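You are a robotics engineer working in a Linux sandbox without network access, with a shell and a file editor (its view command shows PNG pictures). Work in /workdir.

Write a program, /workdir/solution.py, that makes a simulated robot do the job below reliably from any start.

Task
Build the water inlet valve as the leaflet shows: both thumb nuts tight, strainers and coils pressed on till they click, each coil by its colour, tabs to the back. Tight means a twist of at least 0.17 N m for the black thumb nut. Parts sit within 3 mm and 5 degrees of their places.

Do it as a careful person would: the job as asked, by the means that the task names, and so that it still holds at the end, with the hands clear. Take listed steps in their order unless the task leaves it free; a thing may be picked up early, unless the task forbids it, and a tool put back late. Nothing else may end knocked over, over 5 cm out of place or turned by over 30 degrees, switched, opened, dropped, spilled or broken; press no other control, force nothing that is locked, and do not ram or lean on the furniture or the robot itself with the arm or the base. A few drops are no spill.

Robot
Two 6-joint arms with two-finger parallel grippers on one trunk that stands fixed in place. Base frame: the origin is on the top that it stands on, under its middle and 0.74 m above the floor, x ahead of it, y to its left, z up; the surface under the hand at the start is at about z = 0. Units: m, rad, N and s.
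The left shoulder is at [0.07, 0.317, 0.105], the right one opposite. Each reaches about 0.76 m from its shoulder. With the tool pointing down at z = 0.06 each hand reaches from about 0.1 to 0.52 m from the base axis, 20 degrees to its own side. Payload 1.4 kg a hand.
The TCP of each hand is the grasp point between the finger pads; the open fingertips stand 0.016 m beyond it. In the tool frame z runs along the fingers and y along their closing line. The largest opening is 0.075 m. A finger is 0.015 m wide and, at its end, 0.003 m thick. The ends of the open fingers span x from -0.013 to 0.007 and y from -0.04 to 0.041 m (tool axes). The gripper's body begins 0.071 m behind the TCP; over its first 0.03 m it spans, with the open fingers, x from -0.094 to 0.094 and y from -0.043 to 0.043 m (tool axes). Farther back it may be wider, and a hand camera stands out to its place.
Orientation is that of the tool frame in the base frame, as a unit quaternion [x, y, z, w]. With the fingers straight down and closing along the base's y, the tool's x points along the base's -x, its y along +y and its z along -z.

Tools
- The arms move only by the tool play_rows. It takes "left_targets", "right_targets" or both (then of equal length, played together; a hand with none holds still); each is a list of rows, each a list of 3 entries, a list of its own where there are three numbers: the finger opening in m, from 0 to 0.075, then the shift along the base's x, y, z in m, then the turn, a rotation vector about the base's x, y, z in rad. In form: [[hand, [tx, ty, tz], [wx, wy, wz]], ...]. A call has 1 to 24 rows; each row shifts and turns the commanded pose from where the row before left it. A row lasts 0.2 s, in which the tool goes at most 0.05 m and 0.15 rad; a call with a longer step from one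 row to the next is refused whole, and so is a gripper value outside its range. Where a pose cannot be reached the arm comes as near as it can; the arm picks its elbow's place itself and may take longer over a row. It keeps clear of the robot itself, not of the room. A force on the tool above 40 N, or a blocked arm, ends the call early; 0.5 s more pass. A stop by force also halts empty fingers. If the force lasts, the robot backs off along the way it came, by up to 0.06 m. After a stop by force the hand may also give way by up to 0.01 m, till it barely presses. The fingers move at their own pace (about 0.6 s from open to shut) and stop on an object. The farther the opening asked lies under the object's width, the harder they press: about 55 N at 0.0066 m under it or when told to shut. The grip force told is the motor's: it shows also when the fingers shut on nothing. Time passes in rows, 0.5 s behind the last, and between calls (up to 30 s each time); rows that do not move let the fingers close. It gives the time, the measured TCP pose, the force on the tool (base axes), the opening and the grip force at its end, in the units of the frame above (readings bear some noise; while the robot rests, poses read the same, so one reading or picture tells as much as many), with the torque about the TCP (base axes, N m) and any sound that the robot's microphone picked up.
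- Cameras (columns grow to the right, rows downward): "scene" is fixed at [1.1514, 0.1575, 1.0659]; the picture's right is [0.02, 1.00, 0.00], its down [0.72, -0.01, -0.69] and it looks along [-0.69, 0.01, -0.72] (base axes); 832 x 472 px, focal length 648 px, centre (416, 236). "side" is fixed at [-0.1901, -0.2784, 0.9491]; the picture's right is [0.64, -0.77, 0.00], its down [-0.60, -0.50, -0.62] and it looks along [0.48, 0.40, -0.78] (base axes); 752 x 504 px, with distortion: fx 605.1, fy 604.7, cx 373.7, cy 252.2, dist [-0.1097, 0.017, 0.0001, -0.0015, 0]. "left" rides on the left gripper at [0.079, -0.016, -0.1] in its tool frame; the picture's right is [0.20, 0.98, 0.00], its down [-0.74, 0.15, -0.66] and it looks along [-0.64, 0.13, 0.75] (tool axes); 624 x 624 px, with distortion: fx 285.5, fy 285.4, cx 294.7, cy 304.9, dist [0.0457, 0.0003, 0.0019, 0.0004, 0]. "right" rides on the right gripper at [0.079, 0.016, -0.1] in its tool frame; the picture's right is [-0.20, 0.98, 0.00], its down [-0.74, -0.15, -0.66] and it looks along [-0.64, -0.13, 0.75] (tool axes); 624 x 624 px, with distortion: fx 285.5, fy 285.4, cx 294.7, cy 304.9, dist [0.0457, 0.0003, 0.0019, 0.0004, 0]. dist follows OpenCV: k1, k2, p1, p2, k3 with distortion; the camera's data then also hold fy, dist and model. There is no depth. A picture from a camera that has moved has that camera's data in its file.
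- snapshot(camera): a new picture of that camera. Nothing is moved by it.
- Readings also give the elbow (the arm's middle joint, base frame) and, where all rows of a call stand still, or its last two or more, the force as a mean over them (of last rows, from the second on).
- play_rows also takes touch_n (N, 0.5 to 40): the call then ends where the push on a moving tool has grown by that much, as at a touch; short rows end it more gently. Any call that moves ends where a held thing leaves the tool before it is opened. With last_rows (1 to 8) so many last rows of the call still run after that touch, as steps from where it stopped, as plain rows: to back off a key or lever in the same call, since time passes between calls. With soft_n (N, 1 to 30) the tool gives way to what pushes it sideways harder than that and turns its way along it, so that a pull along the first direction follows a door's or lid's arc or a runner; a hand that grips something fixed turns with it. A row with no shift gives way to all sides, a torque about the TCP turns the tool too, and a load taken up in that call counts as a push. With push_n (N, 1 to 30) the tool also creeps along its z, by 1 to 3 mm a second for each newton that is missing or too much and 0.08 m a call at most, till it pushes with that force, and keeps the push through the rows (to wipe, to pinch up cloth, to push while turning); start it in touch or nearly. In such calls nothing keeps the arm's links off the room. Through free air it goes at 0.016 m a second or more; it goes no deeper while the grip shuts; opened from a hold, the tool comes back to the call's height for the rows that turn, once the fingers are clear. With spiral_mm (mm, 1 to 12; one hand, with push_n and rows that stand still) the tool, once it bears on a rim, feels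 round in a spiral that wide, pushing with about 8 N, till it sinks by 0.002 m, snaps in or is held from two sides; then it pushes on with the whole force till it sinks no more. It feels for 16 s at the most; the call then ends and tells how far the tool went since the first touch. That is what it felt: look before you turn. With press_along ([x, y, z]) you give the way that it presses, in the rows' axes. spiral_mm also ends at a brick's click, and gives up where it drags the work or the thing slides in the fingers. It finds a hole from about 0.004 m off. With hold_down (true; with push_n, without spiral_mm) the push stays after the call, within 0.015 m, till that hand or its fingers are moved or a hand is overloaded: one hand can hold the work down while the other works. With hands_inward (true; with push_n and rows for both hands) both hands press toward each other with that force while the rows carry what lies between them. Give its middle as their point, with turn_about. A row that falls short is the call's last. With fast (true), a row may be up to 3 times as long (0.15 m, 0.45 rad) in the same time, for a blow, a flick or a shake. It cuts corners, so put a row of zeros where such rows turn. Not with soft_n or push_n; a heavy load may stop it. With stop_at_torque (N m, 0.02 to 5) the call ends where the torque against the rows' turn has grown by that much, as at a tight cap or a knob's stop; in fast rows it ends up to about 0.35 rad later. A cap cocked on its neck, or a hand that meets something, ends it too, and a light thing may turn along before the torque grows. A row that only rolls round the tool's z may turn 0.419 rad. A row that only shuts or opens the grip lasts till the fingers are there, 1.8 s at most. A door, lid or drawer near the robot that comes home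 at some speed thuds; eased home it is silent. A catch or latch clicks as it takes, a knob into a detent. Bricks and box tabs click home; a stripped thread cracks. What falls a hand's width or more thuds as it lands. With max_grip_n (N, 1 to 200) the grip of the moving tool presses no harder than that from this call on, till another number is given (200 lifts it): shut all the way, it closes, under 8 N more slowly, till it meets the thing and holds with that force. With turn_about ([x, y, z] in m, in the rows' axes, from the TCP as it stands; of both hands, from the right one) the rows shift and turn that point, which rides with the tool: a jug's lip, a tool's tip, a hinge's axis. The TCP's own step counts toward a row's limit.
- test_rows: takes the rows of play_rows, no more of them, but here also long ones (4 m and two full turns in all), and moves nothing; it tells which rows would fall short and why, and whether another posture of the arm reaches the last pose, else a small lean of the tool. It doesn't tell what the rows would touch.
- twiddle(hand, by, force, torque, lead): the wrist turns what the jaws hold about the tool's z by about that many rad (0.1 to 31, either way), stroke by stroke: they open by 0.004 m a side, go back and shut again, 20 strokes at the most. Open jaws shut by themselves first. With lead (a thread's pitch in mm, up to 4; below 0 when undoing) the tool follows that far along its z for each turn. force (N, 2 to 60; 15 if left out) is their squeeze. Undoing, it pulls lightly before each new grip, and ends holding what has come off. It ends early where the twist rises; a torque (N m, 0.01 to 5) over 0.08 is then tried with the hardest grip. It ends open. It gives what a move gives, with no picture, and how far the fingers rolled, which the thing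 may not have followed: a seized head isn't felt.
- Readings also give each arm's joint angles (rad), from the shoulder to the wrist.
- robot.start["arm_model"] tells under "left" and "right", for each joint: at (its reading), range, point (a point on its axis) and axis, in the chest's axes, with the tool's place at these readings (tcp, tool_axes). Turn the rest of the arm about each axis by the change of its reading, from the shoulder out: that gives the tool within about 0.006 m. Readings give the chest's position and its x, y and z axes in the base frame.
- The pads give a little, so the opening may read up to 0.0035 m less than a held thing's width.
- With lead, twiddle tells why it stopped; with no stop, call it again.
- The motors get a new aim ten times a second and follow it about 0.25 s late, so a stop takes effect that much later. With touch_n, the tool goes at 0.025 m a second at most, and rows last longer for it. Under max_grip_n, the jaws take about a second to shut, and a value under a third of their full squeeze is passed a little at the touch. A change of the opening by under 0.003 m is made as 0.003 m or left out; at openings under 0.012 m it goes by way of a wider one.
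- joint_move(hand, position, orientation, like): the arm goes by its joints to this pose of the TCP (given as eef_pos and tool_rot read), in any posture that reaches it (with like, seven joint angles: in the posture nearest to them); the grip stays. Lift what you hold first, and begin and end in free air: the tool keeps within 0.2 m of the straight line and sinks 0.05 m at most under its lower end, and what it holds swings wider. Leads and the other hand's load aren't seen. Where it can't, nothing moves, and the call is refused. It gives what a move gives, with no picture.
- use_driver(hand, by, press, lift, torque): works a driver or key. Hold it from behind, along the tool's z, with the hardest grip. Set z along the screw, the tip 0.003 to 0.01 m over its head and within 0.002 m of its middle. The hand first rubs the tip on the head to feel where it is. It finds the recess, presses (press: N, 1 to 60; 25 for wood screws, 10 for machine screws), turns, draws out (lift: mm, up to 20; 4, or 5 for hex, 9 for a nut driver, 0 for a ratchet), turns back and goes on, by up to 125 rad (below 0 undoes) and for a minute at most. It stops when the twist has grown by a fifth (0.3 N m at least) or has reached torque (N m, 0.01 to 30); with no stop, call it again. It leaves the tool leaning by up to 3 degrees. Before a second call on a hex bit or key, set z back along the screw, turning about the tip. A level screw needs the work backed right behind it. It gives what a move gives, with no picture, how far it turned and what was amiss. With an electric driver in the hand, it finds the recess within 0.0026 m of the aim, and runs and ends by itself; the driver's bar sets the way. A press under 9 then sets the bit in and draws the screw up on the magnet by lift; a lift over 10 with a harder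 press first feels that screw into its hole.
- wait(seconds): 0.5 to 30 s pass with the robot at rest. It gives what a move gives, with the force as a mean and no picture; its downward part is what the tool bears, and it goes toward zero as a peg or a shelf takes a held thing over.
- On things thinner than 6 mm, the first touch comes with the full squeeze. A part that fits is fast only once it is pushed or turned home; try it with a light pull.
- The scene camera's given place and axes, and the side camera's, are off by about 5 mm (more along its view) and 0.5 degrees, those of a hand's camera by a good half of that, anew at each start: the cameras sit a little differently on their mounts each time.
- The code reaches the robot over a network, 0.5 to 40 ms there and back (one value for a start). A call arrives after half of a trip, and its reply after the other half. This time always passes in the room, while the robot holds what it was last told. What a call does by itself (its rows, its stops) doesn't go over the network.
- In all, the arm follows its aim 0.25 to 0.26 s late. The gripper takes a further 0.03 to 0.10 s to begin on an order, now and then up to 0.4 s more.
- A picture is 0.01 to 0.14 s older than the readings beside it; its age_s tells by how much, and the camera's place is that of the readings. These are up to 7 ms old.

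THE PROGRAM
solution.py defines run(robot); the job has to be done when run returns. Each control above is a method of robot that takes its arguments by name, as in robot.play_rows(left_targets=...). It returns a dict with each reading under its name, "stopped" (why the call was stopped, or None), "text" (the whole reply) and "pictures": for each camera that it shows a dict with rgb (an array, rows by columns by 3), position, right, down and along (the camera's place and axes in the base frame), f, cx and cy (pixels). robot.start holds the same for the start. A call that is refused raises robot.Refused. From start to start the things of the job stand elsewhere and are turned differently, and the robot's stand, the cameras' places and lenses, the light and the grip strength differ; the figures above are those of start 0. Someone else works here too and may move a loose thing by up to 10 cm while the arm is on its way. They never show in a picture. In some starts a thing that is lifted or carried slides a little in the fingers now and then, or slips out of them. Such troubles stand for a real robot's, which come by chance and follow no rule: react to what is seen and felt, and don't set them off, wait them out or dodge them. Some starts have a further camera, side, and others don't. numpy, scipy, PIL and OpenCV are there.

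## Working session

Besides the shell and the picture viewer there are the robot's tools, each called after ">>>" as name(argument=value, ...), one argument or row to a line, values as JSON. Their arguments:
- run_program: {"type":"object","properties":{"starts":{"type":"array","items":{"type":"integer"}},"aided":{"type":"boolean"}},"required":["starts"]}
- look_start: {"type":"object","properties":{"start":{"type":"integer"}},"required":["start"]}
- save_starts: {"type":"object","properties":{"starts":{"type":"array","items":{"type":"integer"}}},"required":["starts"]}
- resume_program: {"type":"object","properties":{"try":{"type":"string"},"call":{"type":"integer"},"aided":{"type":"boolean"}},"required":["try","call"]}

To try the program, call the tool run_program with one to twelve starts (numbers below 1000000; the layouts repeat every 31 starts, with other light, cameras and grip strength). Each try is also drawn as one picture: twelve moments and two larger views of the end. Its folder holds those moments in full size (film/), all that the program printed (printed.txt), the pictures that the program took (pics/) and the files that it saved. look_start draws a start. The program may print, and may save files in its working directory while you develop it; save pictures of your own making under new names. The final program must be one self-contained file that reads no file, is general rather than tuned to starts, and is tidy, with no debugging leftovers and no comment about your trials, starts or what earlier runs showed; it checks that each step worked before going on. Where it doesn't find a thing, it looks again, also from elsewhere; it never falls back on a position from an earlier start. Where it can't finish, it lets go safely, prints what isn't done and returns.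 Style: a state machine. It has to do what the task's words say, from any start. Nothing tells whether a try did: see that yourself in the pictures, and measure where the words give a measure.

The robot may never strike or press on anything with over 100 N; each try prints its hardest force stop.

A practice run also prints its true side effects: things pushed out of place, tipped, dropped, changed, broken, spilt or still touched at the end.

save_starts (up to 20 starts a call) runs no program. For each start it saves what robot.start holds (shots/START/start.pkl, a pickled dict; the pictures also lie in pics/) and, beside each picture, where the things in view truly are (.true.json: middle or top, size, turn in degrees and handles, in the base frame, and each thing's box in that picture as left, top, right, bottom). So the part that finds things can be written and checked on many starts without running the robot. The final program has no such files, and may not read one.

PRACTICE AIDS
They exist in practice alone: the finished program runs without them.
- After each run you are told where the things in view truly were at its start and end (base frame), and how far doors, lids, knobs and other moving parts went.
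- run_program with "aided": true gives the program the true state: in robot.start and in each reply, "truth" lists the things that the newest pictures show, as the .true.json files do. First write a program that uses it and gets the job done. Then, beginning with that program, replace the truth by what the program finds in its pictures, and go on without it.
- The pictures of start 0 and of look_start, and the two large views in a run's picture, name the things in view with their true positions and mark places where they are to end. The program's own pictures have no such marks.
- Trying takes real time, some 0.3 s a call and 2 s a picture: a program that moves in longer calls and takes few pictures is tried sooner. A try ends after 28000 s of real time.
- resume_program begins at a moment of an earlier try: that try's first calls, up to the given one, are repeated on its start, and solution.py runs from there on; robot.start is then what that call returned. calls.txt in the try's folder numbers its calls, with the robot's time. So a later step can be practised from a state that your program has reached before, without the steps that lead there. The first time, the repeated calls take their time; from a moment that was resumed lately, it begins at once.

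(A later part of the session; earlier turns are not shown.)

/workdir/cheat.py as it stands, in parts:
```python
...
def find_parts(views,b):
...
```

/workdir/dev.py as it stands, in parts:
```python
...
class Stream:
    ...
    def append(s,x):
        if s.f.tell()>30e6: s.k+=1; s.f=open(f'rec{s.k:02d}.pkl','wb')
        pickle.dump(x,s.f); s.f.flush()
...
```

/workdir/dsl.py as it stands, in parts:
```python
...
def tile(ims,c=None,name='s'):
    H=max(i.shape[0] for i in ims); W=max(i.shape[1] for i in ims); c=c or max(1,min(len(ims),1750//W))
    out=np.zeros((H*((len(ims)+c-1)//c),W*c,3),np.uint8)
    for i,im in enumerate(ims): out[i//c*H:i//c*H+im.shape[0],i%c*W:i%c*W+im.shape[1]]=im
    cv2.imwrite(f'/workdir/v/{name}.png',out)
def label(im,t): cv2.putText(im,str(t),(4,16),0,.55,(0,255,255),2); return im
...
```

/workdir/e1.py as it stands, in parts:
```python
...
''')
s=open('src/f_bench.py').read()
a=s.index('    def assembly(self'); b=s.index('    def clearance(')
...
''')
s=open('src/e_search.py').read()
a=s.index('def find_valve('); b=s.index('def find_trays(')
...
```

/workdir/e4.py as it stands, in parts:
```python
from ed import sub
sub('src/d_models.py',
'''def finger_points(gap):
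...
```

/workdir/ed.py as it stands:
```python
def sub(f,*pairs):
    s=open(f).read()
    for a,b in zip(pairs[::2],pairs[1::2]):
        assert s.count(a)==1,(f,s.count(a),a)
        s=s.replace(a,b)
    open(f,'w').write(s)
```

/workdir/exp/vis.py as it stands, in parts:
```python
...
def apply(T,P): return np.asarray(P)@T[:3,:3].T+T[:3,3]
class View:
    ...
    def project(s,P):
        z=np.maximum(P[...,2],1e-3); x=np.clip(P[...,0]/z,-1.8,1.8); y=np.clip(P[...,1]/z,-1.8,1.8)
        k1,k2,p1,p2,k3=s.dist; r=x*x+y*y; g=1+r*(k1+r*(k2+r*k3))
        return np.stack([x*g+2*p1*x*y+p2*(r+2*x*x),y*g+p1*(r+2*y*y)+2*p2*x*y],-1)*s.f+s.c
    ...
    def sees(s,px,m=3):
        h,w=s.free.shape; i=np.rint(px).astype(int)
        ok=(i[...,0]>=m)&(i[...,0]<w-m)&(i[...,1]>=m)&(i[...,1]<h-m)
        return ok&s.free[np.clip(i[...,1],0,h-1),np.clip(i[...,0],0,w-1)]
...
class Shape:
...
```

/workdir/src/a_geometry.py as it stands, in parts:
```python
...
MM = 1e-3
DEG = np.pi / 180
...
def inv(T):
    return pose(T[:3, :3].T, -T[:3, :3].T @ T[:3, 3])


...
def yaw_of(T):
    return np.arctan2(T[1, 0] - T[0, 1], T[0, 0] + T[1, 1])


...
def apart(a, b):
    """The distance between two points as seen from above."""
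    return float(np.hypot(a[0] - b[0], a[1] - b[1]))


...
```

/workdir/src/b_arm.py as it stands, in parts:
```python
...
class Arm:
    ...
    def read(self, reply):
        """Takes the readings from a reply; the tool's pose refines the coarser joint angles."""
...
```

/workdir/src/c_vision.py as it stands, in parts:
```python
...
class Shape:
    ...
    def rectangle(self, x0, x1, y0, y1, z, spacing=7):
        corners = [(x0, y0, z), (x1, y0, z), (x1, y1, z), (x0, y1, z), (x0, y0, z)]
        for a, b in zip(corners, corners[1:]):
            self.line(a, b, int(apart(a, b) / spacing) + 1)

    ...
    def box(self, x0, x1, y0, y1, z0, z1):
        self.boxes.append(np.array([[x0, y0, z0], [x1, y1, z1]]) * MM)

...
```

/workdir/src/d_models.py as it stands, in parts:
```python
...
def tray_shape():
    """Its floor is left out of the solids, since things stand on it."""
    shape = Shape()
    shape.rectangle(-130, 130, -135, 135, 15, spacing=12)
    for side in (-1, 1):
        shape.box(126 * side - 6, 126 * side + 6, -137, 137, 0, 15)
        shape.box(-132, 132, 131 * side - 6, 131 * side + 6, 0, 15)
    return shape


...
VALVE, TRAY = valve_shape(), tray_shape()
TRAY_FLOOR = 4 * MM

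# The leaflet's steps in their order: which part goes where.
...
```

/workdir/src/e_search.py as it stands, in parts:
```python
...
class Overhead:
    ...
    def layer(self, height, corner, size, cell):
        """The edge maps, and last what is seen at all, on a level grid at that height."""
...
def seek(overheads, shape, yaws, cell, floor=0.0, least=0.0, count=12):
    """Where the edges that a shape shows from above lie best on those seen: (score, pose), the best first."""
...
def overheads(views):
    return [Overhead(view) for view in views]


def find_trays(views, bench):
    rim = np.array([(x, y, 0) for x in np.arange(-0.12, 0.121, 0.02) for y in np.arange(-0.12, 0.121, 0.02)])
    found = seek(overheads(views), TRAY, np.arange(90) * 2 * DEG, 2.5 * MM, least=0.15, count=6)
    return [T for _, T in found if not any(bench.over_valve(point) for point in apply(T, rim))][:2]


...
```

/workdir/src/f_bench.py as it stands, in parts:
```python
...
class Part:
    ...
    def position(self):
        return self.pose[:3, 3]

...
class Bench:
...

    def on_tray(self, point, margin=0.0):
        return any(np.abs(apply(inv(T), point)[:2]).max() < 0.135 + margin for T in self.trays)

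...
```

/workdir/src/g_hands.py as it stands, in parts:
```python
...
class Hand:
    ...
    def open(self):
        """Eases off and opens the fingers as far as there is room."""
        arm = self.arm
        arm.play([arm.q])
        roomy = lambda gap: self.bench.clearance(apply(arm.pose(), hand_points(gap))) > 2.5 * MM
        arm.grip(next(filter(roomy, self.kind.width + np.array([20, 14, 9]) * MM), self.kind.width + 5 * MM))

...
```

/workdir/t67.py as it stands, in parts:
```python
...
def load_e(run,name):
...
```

View /workdir/v/s.png

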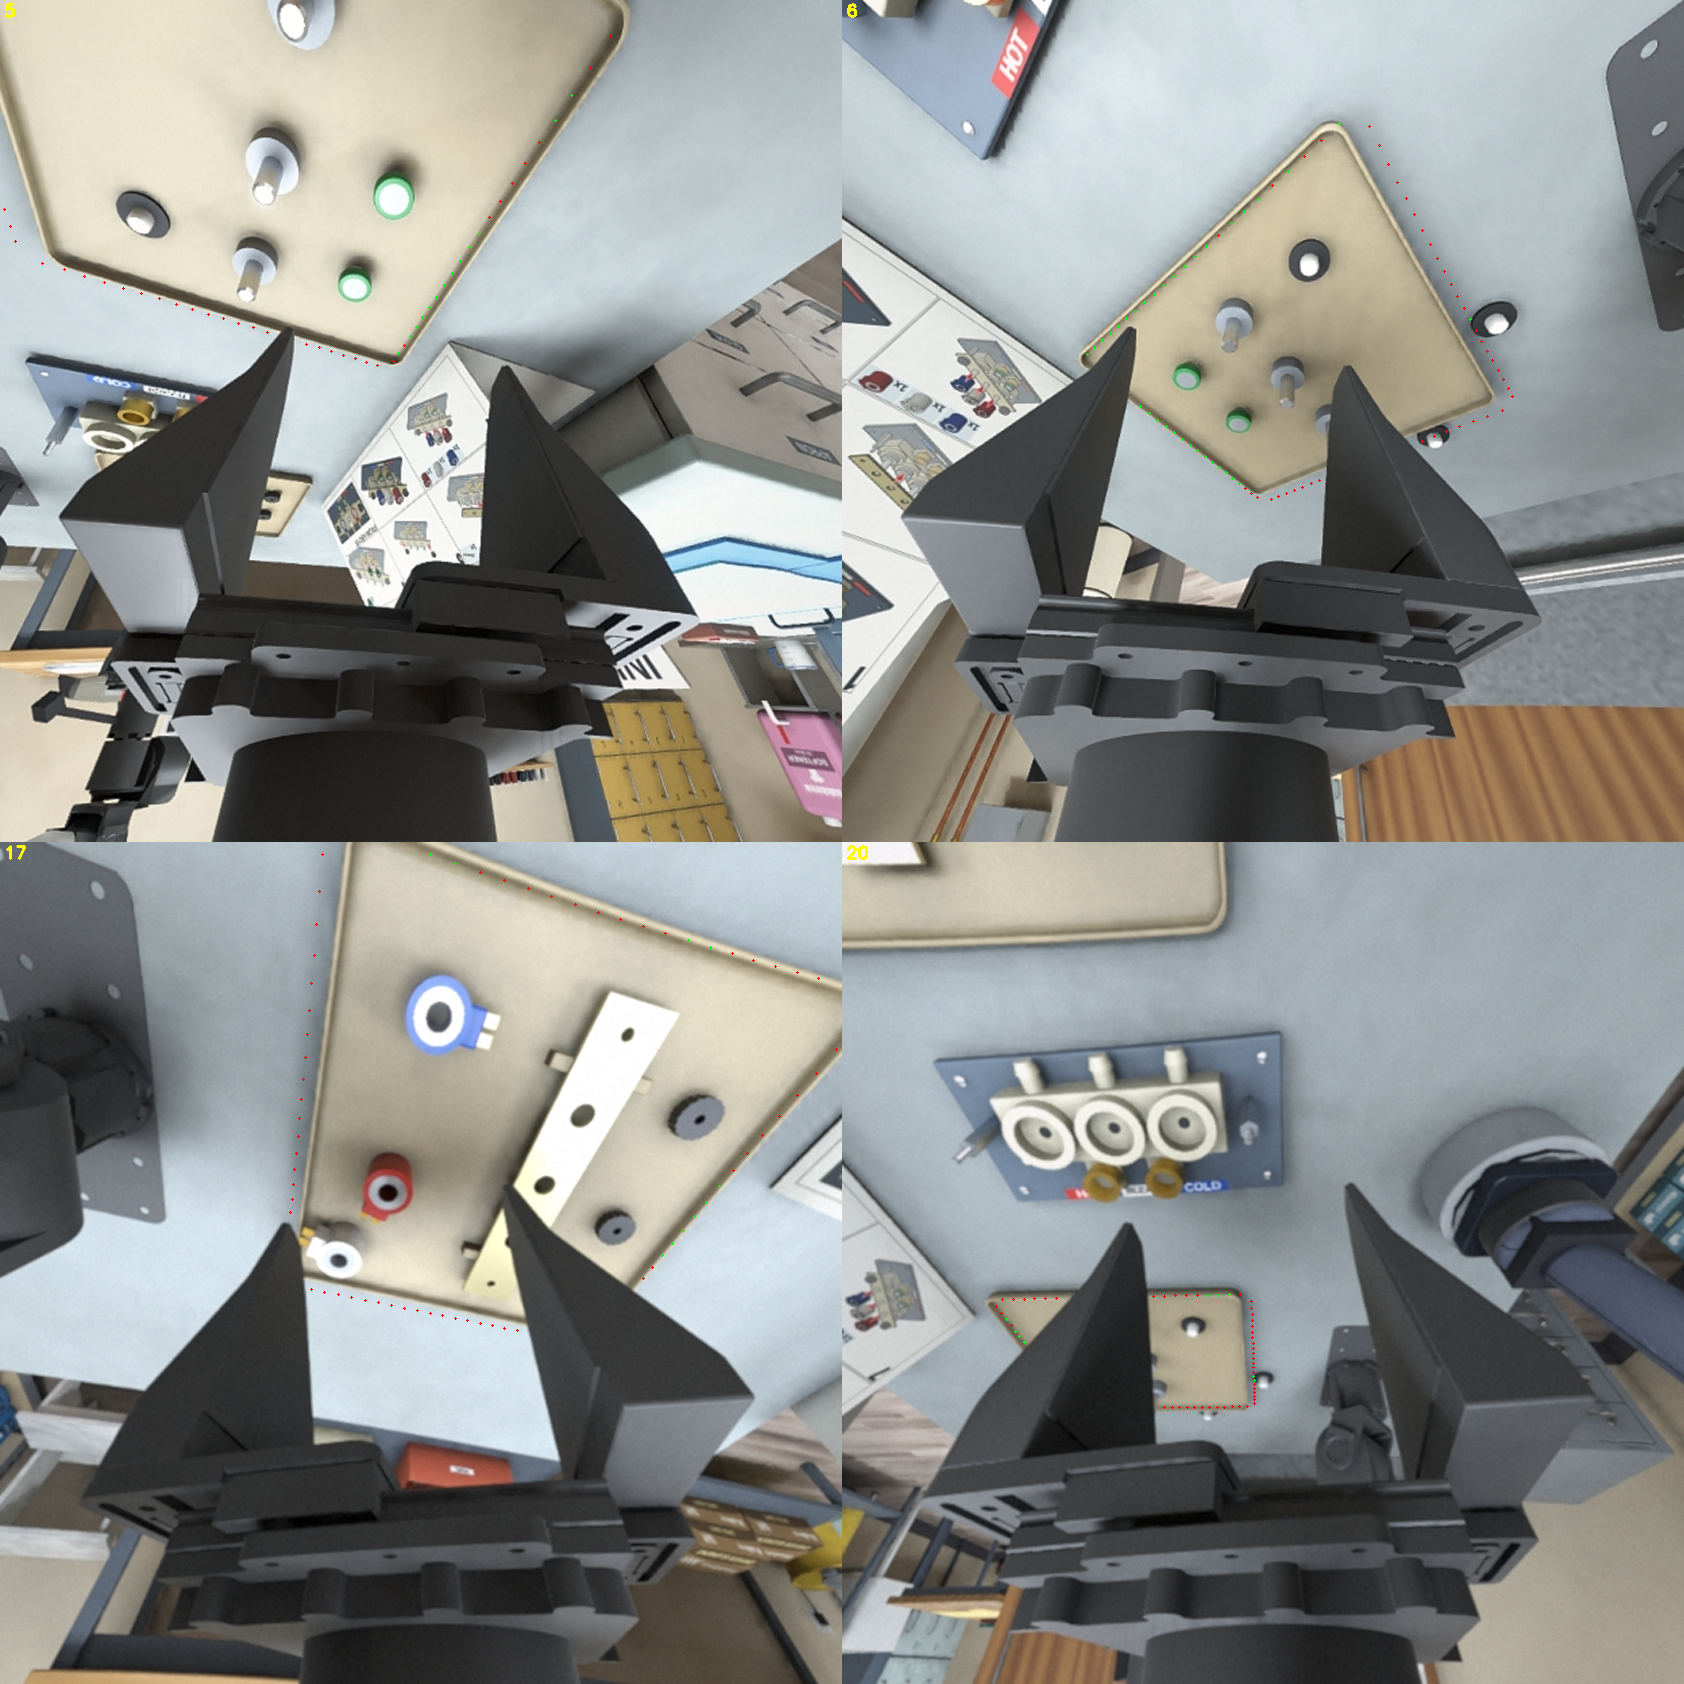

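```bash
cd /workdir && cat > t69.py <<'EOF'
__name__='x'; exec(open('/workdir/t67.py').read())
rows=[]
for run in sorted(glob.glob('runs/025*')):
    b,views,tr=load_e(run[5:],'before')
    tops=overheads(views); parts=find_parts(views,b)
    for a in tr:
        if 'tray' not in a['name']: continue
        d=[]
        for p in parts:
            t=min(tr,key=lambda a:apart(a['centre'],p.position)+('tray' in a['name']))
            if apart(p.position,a['centre'])<.2: d.append(p.position[:2]-t['centre'][:2])
        c=a['centre'][:2]+np.mean(d,0)
        tot=sum(o.layer(.014,c-.16,(321,321),MM*.999/1.0) for o in tops)
        L=tot[:8]/np.maximum(tot[8],1)
        px=L[4][:,60:260].mean(1); py=L[0][60:260].mean(0)
        out=[]
        for p in (px[:160][::-1],px[161:],py[:160][::-1],py[161:]):
            out.append(' '.join('%2d'%(x*100) for x in p[114:142]))
        print(run[-7:],a['name'],a['yaw']); print('\n'.join(out))
print(' '.join('%2d'%(k%100) for k in range(115,143)))
EOF
python t69.py
```

```text
start14 seal tray -90.0
 0  0  0  0  0  0  1  1  2  3  4  6 11 17 23 28 32 36 39 40 39 35 27 19 11  8  6  6
 5  4  4  6 10 16 23 28 29 29 24 15 10 13 24 38 46 41 30 19 13 10  8  6  6  7  9 13
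 0  0  1  1  2  3  5  8 12 18 25 31 36 38 40 41 39 37 33 28 23 19 17 14 12 10 11 12
 2  2  4  7 10 13 19 24 27 25 21 21 28 36 40 37 32 26 20 17 13  9  6  4  3  2  1  1
start14 coil tray -90.0
 0  0  0  0  0  0  0  0  1  4  8 14 19 21 23 26 30 32 31 28 24 21 18 15 14 13 12 12
 8  8 10 13 17 24 29 33 34 30 24 20 21 28 38 47 51 47 36 22 11  5  2  1  0  0  0  0
 2  2  2  3  4  6  9 11 14 17 19 20 22 25 29 34 37 38 37 35 32 28 22 17 13  9  6  4
10 12 15 16 16 15 13 11 11 14 19 23 27 30 35 38 39 38 33 26 20 17 17 18 19 19 19 18
start18 seal tray -90.0
 2  2  1  1  1  0  0  0  1  1  2  3  6 11 15 20 23 27 35 43 46 41 31 22 17 15 15 14
 8  9 10 12 14 17 21 24 26 25 22 17 13 10 13 20 32 44 49 45 33 20  9  4  1  1  0  0
 8 11 13 14 15 16 17 20 25 29 31 32 32 33 37 41 41 35 28 22 16 13 11  9  8  9 10 12
 1  1  1  3  5 10 19 28 31 29 26 28 33 39 41 36 31 28 22 15 10  6  5  3  2  1  1  1
start18 coil tray -90.0
 6  5  4  4  4  3  3  4  4  6  7  9 10 12 15 17 20 22 22 22 22 20 18 16 16 18 19 18
 9 12 15 18 22 24 26 27 27 27 27 28 30 32 36 38 37 35 30 25 19 13  8  4  3  2  3  4
 3  3  3  4  5  6  9 12 14 17 20 24 28 31 34 36 38 38 37 33 29 23 18 15 13 12 13 14
 2  2  4  6  8 10 11 11 11 12 15 22 28 34 38 39 37 33 28 23 21 21 25 29 30 27 22 16
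start20 seal tray -90.0
 0  0  0  0  0  0  0  0  0  0  1  2  4  5  5  7  9 12 23 41 52 50 40 30 23 19 19 20
 9  8  8 10 14 19 25 28 28 25 19 18 23 35 44 43 34 22 15 10  5  2  1  1  1  1  1  1
14 16 18 20 21 22 24 28 32 35 37 41 40 32 25 20 14 11 11 12 12 11  9  8  6  5  4  5
 8 10 10 10 11 14 19 23 26 26 24 20 16 14 12 12 11  9  7  7  7  6  5  4  2  2  1  0
start20 coil tray -89.0
 0  0  0  0  1  2  3  6  9 13 16 19 22 25 27 28 26 24 20 17 14 11 10 11 12 12 12 12
 7  9 11 13 15 17 17 18 19 21 23 25 27 28 29 32 35 39 41 39 33 23 15  8  4  2  1  1
 4  4  5  6  8  9 11 14 17 20 23 26 27 28 28 28 28 29 29 28 25 22 17 14 12 13 14 15
 6  9 12 14 15 14 12 11 11 13 19 26 34 40 42 41 35 29 23 19 16 14 13 14 16 18 19 18
start21 seal tray -90.0
 0  0  0  0  0  0  0  1  1  2  4  6 10 15 19 21 23 26 32 40 45 44 37 29 22 18 17 18
 3  4  7 11 17 24 29 31 30 26 19 15 15 21 30 39 42 38 27 17 10  6  3  1  0  0  0  0
23 26 26 24 20 15 12 14 21 29 35 37 36 33 28 23 19 16 14 13 11 10  8  6  5  5  6  7
 1  1  2  3  5 10 16 22 25 26 24 25 28 32 35 34 29 24 21 20 19 17 13  9  6  4  2  1
start21 coil tray -90.0
 2  2  1  2  3  4  6  7  9 12 15 18 20 23 23 22 21 22 24 24 24 20 16 13 12 12 11 10
 5  7  8 11 14 15 16 17 20 24 28 31 31 29 26 27 34 42 44 37 25 15  8  4  1  1  0  0
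 3  4  7 10 13 16 20 23 26 28 29 29 29 26 23 20 16 13 10  8  8  8 10 11 12 15 17 17
14 17 18 18 16 13  8  7  8 14 19 23 21 17 12 13 18 26 35 38 35 30 23 18 15 14 15 19
start27 coil tray -90.0
 7  6  6  5  6  6  6  6  5  5  5  7 10 14 18 22 29 40 49 51 42 31 26 23 21 20 20 19
11 13 16 20 26 34 40 43 43 38 30 20 13 16 31 47 56 59 53 42 28 15  7  3  1  0  0  0
14 19 25 30 34 37 37 40 42 42 45 47 44 33 23 15 10  7  4  3  3  2  2  2  1  1  1  0
 0  2  5 10 15 20 23 26 29 32 37 41 44 47 46 41 37 31 25 22 19 15 11  8  6  4  3  3
start27 seal tray 0.0
 0  0  0  1  2  3  6 11 19 26 27 28 34 43 49 44 34 25 19 16 15 15 15 16 16 16 16 15
29 31 31 29 27 26 27 31 39 44 45 39 30 21 13  9  6  4  3  3  2  2  2  2  3  4  5  5
 1  3  5  9 13 19 23 27 28 28 27 24 21 18 18 25 34 41 41 36 31 26 21 18 16 13 12 12
 1  1  1  2  4  7 12 15 15 12 10 14 22 26 26 28 32 35 34 31 33 39 43 38 27 21 22 26
start50 coil tray -89.0
 2  2  2  2  3  2  3  3  4  6 10 16 22 26 27 29 31 32 31 29 25 25 26 27 24 20 17 14
 8 10 12 16 20 24 28 32 33 32 29 27 27 32 39 43 43 38 30 20 11  5  2  1  1  1  0  0
10 11 11 10  9 11 14 19 23 24 23 22 21 20 19 19 20 23 25 23 20 17 15 14 11  8  5  4
 2  2  2  4  9 16 24 32 37 39 41 44 47 47 44 40 35 29 23 18 14 10  7  5  4  3  2  1
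start50 seal tray -90.0
 0  0  0  0  0  1  3  4  6  6  7  7  9 14 22 28 30 32 36 41 44 41 32 23 17 13 13 14
11 14 15 16 14 12 12 17 28 40 47 48 43 34 29 32 36 31 21 13  9  5  3  2  1  1  1  0
12 12 14 18 23 30 37 41 41 41 41 45 48 44 36 29 23 18 15 12 10  8  7  7  7  7  6  5
 4  7  8  7  7  9 17 23 24 21 22 29 33 38 42 43 54 58 53 39 26 21 23 27 28 26 23 18
15 16 17 18 19 20 21 22 23 24 25 26 27 28 29 30 31 32 33 34 35 36 37 38 39 40 41 42
```

```bash
cd /workdir && cat ed.py; cat > t70.py <<'EOF'
__name__='x'; exec(open('/workdir/t67.py').read())
import time
def tray(rs):
    s=Shape()
    for r,z in rs: s.rectangle(-r,r,-r,r,z,spacing=12)
    return s
V=[tray([(130,15)]),tray([(130,15),(126,15)]),tray([(130,15),(125,2)]),tray([(129,14)])]
res=[[] for _ in V]
for run in sorted(glob.glob('runs/025*')):
  for nm in ('before','after'):
    b,views,tr=load_e(run[5:],nm)
    tops=overheads(views); parts=find_parts(views,b)
    for k,S in enumerate(V):
      t0=time.time(); found=seek(tops,S,np.arange(60)*1.5*DEG,2*MM,least=.15,count=6); t0=time.time()-t0
      for a in tr:
        if 'tray' not in a['name']: continue
        d=[]
        for p in parts:
            t=min(tr,key=lambda a:apart(a['centre'],p.position)+('tray' in a['name']))
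            if apart(p.position,a['centre'])<.2: d.append(p.position[:2]-t['centre'][:2])
        c=a['centre'][:2]+np.median(d,0)
        s,T=min(found,key=lambda f:apart(f[1][:3,3],c))
        res[k].append([*(T[:2,3]-c)*1e3,(yaw_of(T)/DEG-a['yaw']+45)%90-45,s,len(found),found[2][0] if len(found)>2 else 0,t0])
for r in res:
    r=np.array(r); print(r.mean(0),r.std(0),r.min(0),r.max(0),sep='\n'); print()
EOF
python t70.py
```

```text
def sub(f,*pairs):
    s=open(f).read()
    for a,b in zip(pairs[::2],pairs[1::2]):
        assert s.count(a)==1,(f,s.count(a),a)
        s=s.replace(a,b)
    open(f,'w').write(s)
[-2.604  1.768  0.333  0.407  5.917  0.264  0.722]
[2.566 2.983 0.553 0.047 0.276 0.02  0.173]
[-8.19  -3.037  0.     0.323  5.     0.24   0.498]
[1.057 9.553 1.5   0.511 6.    0.303 1.028]

[-4.188  1.018  0.458  0.367  5.25   0.243  1.039]
[2.634 2.985 0.628 0.042 0.595 0.019 0.237]
[-8.986 -4.119  0.     0.301  4.     0.219  0.732]
[1.057 6.472 1.5   0.472 6.    0.283 1.463]

[-4.104  1.685  0.958  0.34   5.     0.235  1.408]
[2.001 2.851 0.789 0.033 0.913 0.016 0.298]
[-6.986 -2.668 -1.5    0.296  4.     0.198  1.07 ]
[0.116 9.553 1.5   0.439 6.    0.26  1.862]

[-3.438  0.602  0.771  0.426  6.     0.277  0.661]
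[3.101 2.112 0.692 0.04  0.    0.021 0.15 ]
[-8.319 -4.447  0.     0.364  6.     0.248  0.481]
[3.057 4.472 1.5   0.507 6.    0.321 0.941]
```

```bash
cd /workdir && ls runs | tr '\n' ' '; grep -l -E "left the tool|slipped" runs/*/log.txt; for f in $(grep -l -E "left the tool|slipped" runs/*/log.txt); do echo "## $f"; grep -B6 -A1 -E "left the tool|slipped" $f | grep -v "fit#" | cut -c1-220 | head -24; done; grep -c SLID runs/02[2345]*/log.txt
```

```text
003_start0 004_start1 004_start2 004_start4 004_start9 005_start15 005_start6 006_start11 006_start23 006_start25 007_start0 007_start3 007_start5 008_start0 008_start3 009_start9 010_start0 011_start11 011_start23 012_start11 012_start23 013_start23 014_start23 015_start23 016_start23 017_start31 017_start40 017_start42 017_start46 018_start0 018_start1 018_start11 018_start15 018_start23 018_start9 019_start9 020_start9 021_start0 021_start16 021_start23 021_start9 022_start0 022_start16 022_start23 022_start3 023_start26 023_start33 023_start35 023_start36 023_start47 023_start62 023_start71 023_start73 024_start10 024_start12 024_start13 024_start17 024_start19 024_start26 024_start7 024_start8 025_start14 025_start18 025_start20 025_start21 025_start27 025_start50 runs/014_start23/log.txt
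runs/022_start0/log.txt
runs/023_start36/log.txt
runs/024_start12/log.txt
runs/025_start27/log.txt
## runs/014_start23/log.txt
  grip foot [-0.66 -0.44 -8.58] gap 0.0241 9.2 F [-4.  -2.1  0.2] T [0.1, -0.04, -0.04] q6 -1.836 lag [ 0.02 -0.3   0.1  -0.13 -0.16  0.36] t 960.8
stroke 10 foot [-0.09  2.3  -8.05] gap 0.0242 9.9 F [ 1.4  1.  -1.2] T [0.02, -0.12, 0.17] q6 1.820 lag [ 0.13 -1.15  1.38 -0.62  0.24  1.89] t 968.1
   truth black thumb nut [87.8  13.89 61.  ] yaw 1 tilt 0
  back foot [ 1.67 -3.51 -8.76] gap 0.0402 0.0 F [2.8 3.  0.7] T [-0.05, 0.07, -0.04] q6 -1.829 lag [ 0.35 -1.14  1.27 -1.18 -0.11  0.21] t 976.7
   settle True calls=3 from [-2.68  2.9   1.48] [ 0.69 -0.74  0.41] to [-0.21 -0.9  -1.38] [-1.11 -0.84 -0.41]
  grip foot [-1.2   0.66 -5.94] gap 0.024 9.3 F [-4.3 -1.2  0.3] T [-0.14, 0.03, -0.05] q6 -1.844 lag [ 0.04 -0.09  0.47 -0.49  0.03  0.23] t 981.9
   [105 t=986.7] play_rows {} stopped in row 19 (right hand): the held thing left the tool; the commanded pose is now the measured one ['stopped in row 19 (right hand): the held thing left the tool; the commanded pose is
stroke 11 foot [-20.26   1.    -4.49] gap 0.0 38.3 F [ 0.1 -0.4 -0.3] T [-0.02, -0.01, -0.1] q6 0.516 lag [0. 0. 0. 0. 0. 0.] t 986.7
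   truth black thumb nut [87.8  13.89 61.  ] yaw 1 tilt 0
  back foot [  1.02  -4.8  -10.45] gap 0.04 0.1 F [ 0.9  1.3 -0.4] T [-0.05, 0.0, -0.02] q6 -1.830 lag [ 0.45 -0.59  0.09 -0.24 -0.18  0.26] t 992.7
   settle True calls=2 from [-1.94  4.26  3.17] [ 0.5  -0.49  0.47] to [-0.35 -1.44 -0.13] [-1.53 -0.84 -0.48]
  grip foot [-0.87  1.31 -7.11] gap 0.0239 11.8 F [-0.4 -0.1  0.5] T [0.03, 0.01, -0.04] q6 -1.846 lag [0.18 0.02 0.01 0.1  0.27 0.48] t 996.9
   [112 t=1002.8] play_rows {} stopped in row 22 (right hand): the held thing left the tool; the commanded pose is now the measured one ['stopped in row 22 (right hand): the held thing left the tool; the commanded pose i
stroke 12 foot [-17.46  10.26  -4.6 ] gap 0.0 17.4 F [1.1 1.  1. ] T [0.0, -0.01, -0.01] q6 0.930 lag [0. 0. 0. 0. 0. 0.] t 1002.8
## runs/022_start0/log.txt
TRAYS [([328.0, -105.0], 2), ([328.0, 465.0], 90)]
PARTS [('red coil', [253.0, -102.0, 3.0], -88), ('blue coil', [250.0, -30.0, 3.0], -89), ('thumb nut', [419.0, -120.0, 1.0], 0), ('thumb nut', [414.0, -40.0, 3.0], 0), ('diaphragm', [164.0, 444.0, 3.0], 0), ('diaphragm',
===== diaphragm at -46 mm call 132 t 206.1 wall 193 left part [163.9  443.95   2.63] heading 0 lean 0 cost 0.11 place None
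   settle True calls=1 from [ 2.54  0.99 -2.7 ] [ 0.33 -0.68 -0.06] to [0.15 0.2  0.68] [ 0.69 -0.52 -0.06]
   [140 t=217.8] play_rows {'max_grip_n': 8} stopped in row 1 (left hand): the held thing left the tool; the commanded pose is now the measured one ['stopped in row 1 (left hand): the held thing left the tool; the comman
## runs/023_start36/log.txt
 ENTER True [-1.44  0.09 -5.17] F [-2.1  0.7  2.4]
 LOWER short 0.6 F [ 0.4 -0.8  2.7]
 BEAR 3 True z 59.4 F [-0.3  0.8  7.9]
 LIMIT -1.60
 LIMIT 1.60
   settle False calls=14 from [-36.28  14.45  -5.52] [ 3.35  8.8  -0.25] to [-36.42  13.79  -6.51] [ 2.88  7.99 -1.03]
SETBACK in regrip: the thumb nut slipped out of the fingers [call 664 pic 107] 
 INSEAT 108 [-0.45  1.27  5.92] [0.38 2.33 0.06]
## runs/024_start12/log.txt
   settle True calls=4 from [-2.91 -1.99 -4.72] [-0.23 -0.12 -0.41] to [ 0.2   0.18 -0.73] [-0.47  0.78  0.54]
 TAKEN gap 0.031 held [-0.26  0.04 30.83] tilt 0.1
 HELD 168 [-0.21  0.19 30.88] by [0.04 0.15 0.05] [ 0.05  0.32 -0.35]
   [1165 t=1729.9] play_rows {} stopped in row 5 (left hand): the held thing left the tool; the commanded pose is now the measured one ['stopped in row 5 (left hand): the held thing left the tool; the commanded pose is n
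SETBACK in insert: the blue coil slipped out of the fingers [call 1165 pic 168] 
SURVEYED 170 2
## runs/025_start27/log.txt
DROPPED red coil [ 213.05 -391.63    4.52] lean 0.5 z 0.09954190752735544
   settle True calls=2 from [ 0.52 -1.05 -4.78] [-0.2  -0.08  0.16] to [-0.12 -0.23 -0.7 ] [0.3  0.32 0.18]
 TAKEN gap 0.0311 held [-0.39  0.1  30.8 ] tilt 0.9
   [242 t=378.6] play_rows {} stopped in row 7 (right hand): the held thing left the tool; the commanded pose is now the measured one ['stopped in row 7 (right hand): the held thing left the tool; the commanded pose is n
DROPPED white coil [ 263.12 -491.9     5.66] lean 0.0 z 0.05592965826431906
runs/022_start0/log.txt:0
runs/022_start16/log.txt:0
runs/022_start23/log.txt:0
runs/022_start3/log.txt:0
runs/023_start26/log.txt:0
runs/023_start33/log.txt:0
runs/023_start35/log.txt:1
runs/023_start36/log.txt:1
runs/023_start47/log.txt:0
runs/023_start62/log.txt:0
runs/023_start71/log.txt:3
runs/023_start73/log.txt:0
runs/024_start10/log.txt:0
runs/024_start12/log.txt:1
runs/024_start13/log.txt:0
runs/024_start17/log.txt:0
runs/024_start19/log.txt:0
runs/024_start26/log.txt:0
runs/024_start7/log.txt:0
runs/024_start8/log.txt:0
runs/025_start14/log.txt:0
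runs/025_start18/log.txt:0
runs/025_start20/log.txt:0
runs/025_start21/log.txt:0
runs/025_start27/log.txt:0
runs/025_start50/log.txt:0
```

```bash
cd /workdir && python - <<'EOF'
from ed import sub
sub('src/d_models.py','''    shape.rectangle(-130, 130, -135, 135, 15, spacing=12)
    for side in (-1, 1):
        shape.box(126 * side - 6, 126 * side + 6, -137, 137, 0, 15)
        shape.box(-132, 132, 131 * side - 6, 131 * side + 6, 0, 15)
''','''    shape.rectangle(-130, 130, -130, 130, 15, spacing=12)
    for rim in (-127, 127):
        shape.box(rim - 5, rim + 5, -132, 132, 0, 15)
        shape.box(-132, 132, rim - 5, rim + 5, 0, 15)
''','TRAY_FLOOR = 4 * MM\n','')
sub('src/e_search.py','np.arange(90) * 2 * DEG, 2.5 * MM, least=0.15, count=6)','np.arange(60) * 1.5 * DEG, 2 * MM, least=0.15, count=6)',
'''    rim = np.array([(x, y, 0) for x in np.arange(-0.12, 0.121, 0.02) for y in np.arange(-0.12, 0.121, 0.02)])
''','''    floor = np.mgrid[-0.12:0.121:0.02, -0.12:0.121:0.02, 0:1].reshape(3, -1).T
''','apply(T, rim)','apply(T, floor)')
sub('src/f_bench.py','''    def on_tray(self, point, margin=0.0):
        return any(np.abs(apply(inv(T), point)[:2]).max() < 0.135 + margin for T in self.trays)''','''    def on_tray(self, point):
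        return any(np.abs(apply(inv(T), point)[:2]).max() < 0.13 for T in self.trays)''')
EOF
grep -n "on_tray\|TRAY_FLOOR" src/*.py
cat > t71.py <<'EOF'
__name__='x'; exec(open('/workdir/t67.py').read())
ims=[]
for run in sorted(glob.glob('runs/025*')):
    b,views,tr=load_e(run[5:],'after'); b.seats[9].done=False
    parts=find_parts(views,b)
    d=[]
    for p in parts:
        t=min(tr,key=lambda a:apart(a['centre'],p.position)+('tray' in a['name'])); d.append(p.position[:2]-t['centre'][:2])
        if t['tilt']>20 or t['name'][-4:]!=p.kind.name[-4:]: print('WRONG',run,p.kind.name,t)
    d=np.r_[np.median(d,0),0]
    for a in tr:
        if a['tilt']>20 and 'leaf' not in a['name']:
            c=a['centre']+d; vs=[v for v in views if v.sees(v.project(c)) and (c-v.camera[:3,3])@v.camera[:3,2]>.05]
            vs.sort(key=lambda v:apart(v.camera[:3,3],c)); print(run,a['name'],a['tilt'],a['centre'],len(vs))
            for v in vs[:2]:
                x,y=v.project(c); im=cv2.getRectSubPix(np.ascontiguousarray(v.rgb[:,:,::-1]),(90,90),(x,y)); ims.append(label(cv2.resize(im,None,fx=3.2,fy=3.2,interpolation=cv2.INTER_CUBIC),f"{run[-2:]} {a['name']} {a['tilt']}"))
tile(ims,6)
EOF
python t71.py
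```

```text
src/f_bench.py:70:    def on_tray(self, point):
src/g_hands.py:140:                if (bench.on_tray(spot) or not 0.17 < apart(spot, bench.builder.base) < 0.43
runs/025_start14 guide tube 106 [0.381, 0.562, 0.016] 2
runs/025_start14 diaphragm 134 [0.184, 0.53, 0.009] 5
runs/025_start18 guide tube 106 [0.398, 0.525, 0.016] 4
runs/025_start18 strainer 62 [0.389, 0.466, 0.015] 5
runs/025_start20 strainer 180 [0.355, 0.455, 0.013] 5
runs/025_start21 white coil 90 [0.29, -0.124, 0.019] 7
runs/025_start27 strainer 62 [0.385, 0.223, 0.015] 6
WRONG runs/025_start50 strainer {'name': 'strainer', 'centre': [0.275, 0.314, 0.013], 'size': [0.025, 0.025, 0.018], 'yaw': -126.0, 'tilt': 180, 'foot_top_z': [0.004, 0.022]}
runs/025_start50 guide tube 106 [0.417, 0.344, 0.016] 4
runs/025_start50 guide tube 106 [0.41, 0.155, 0.016] 3
runs/025_start50 strainer 180 [0.275, 0.314, 0.013] 4
```

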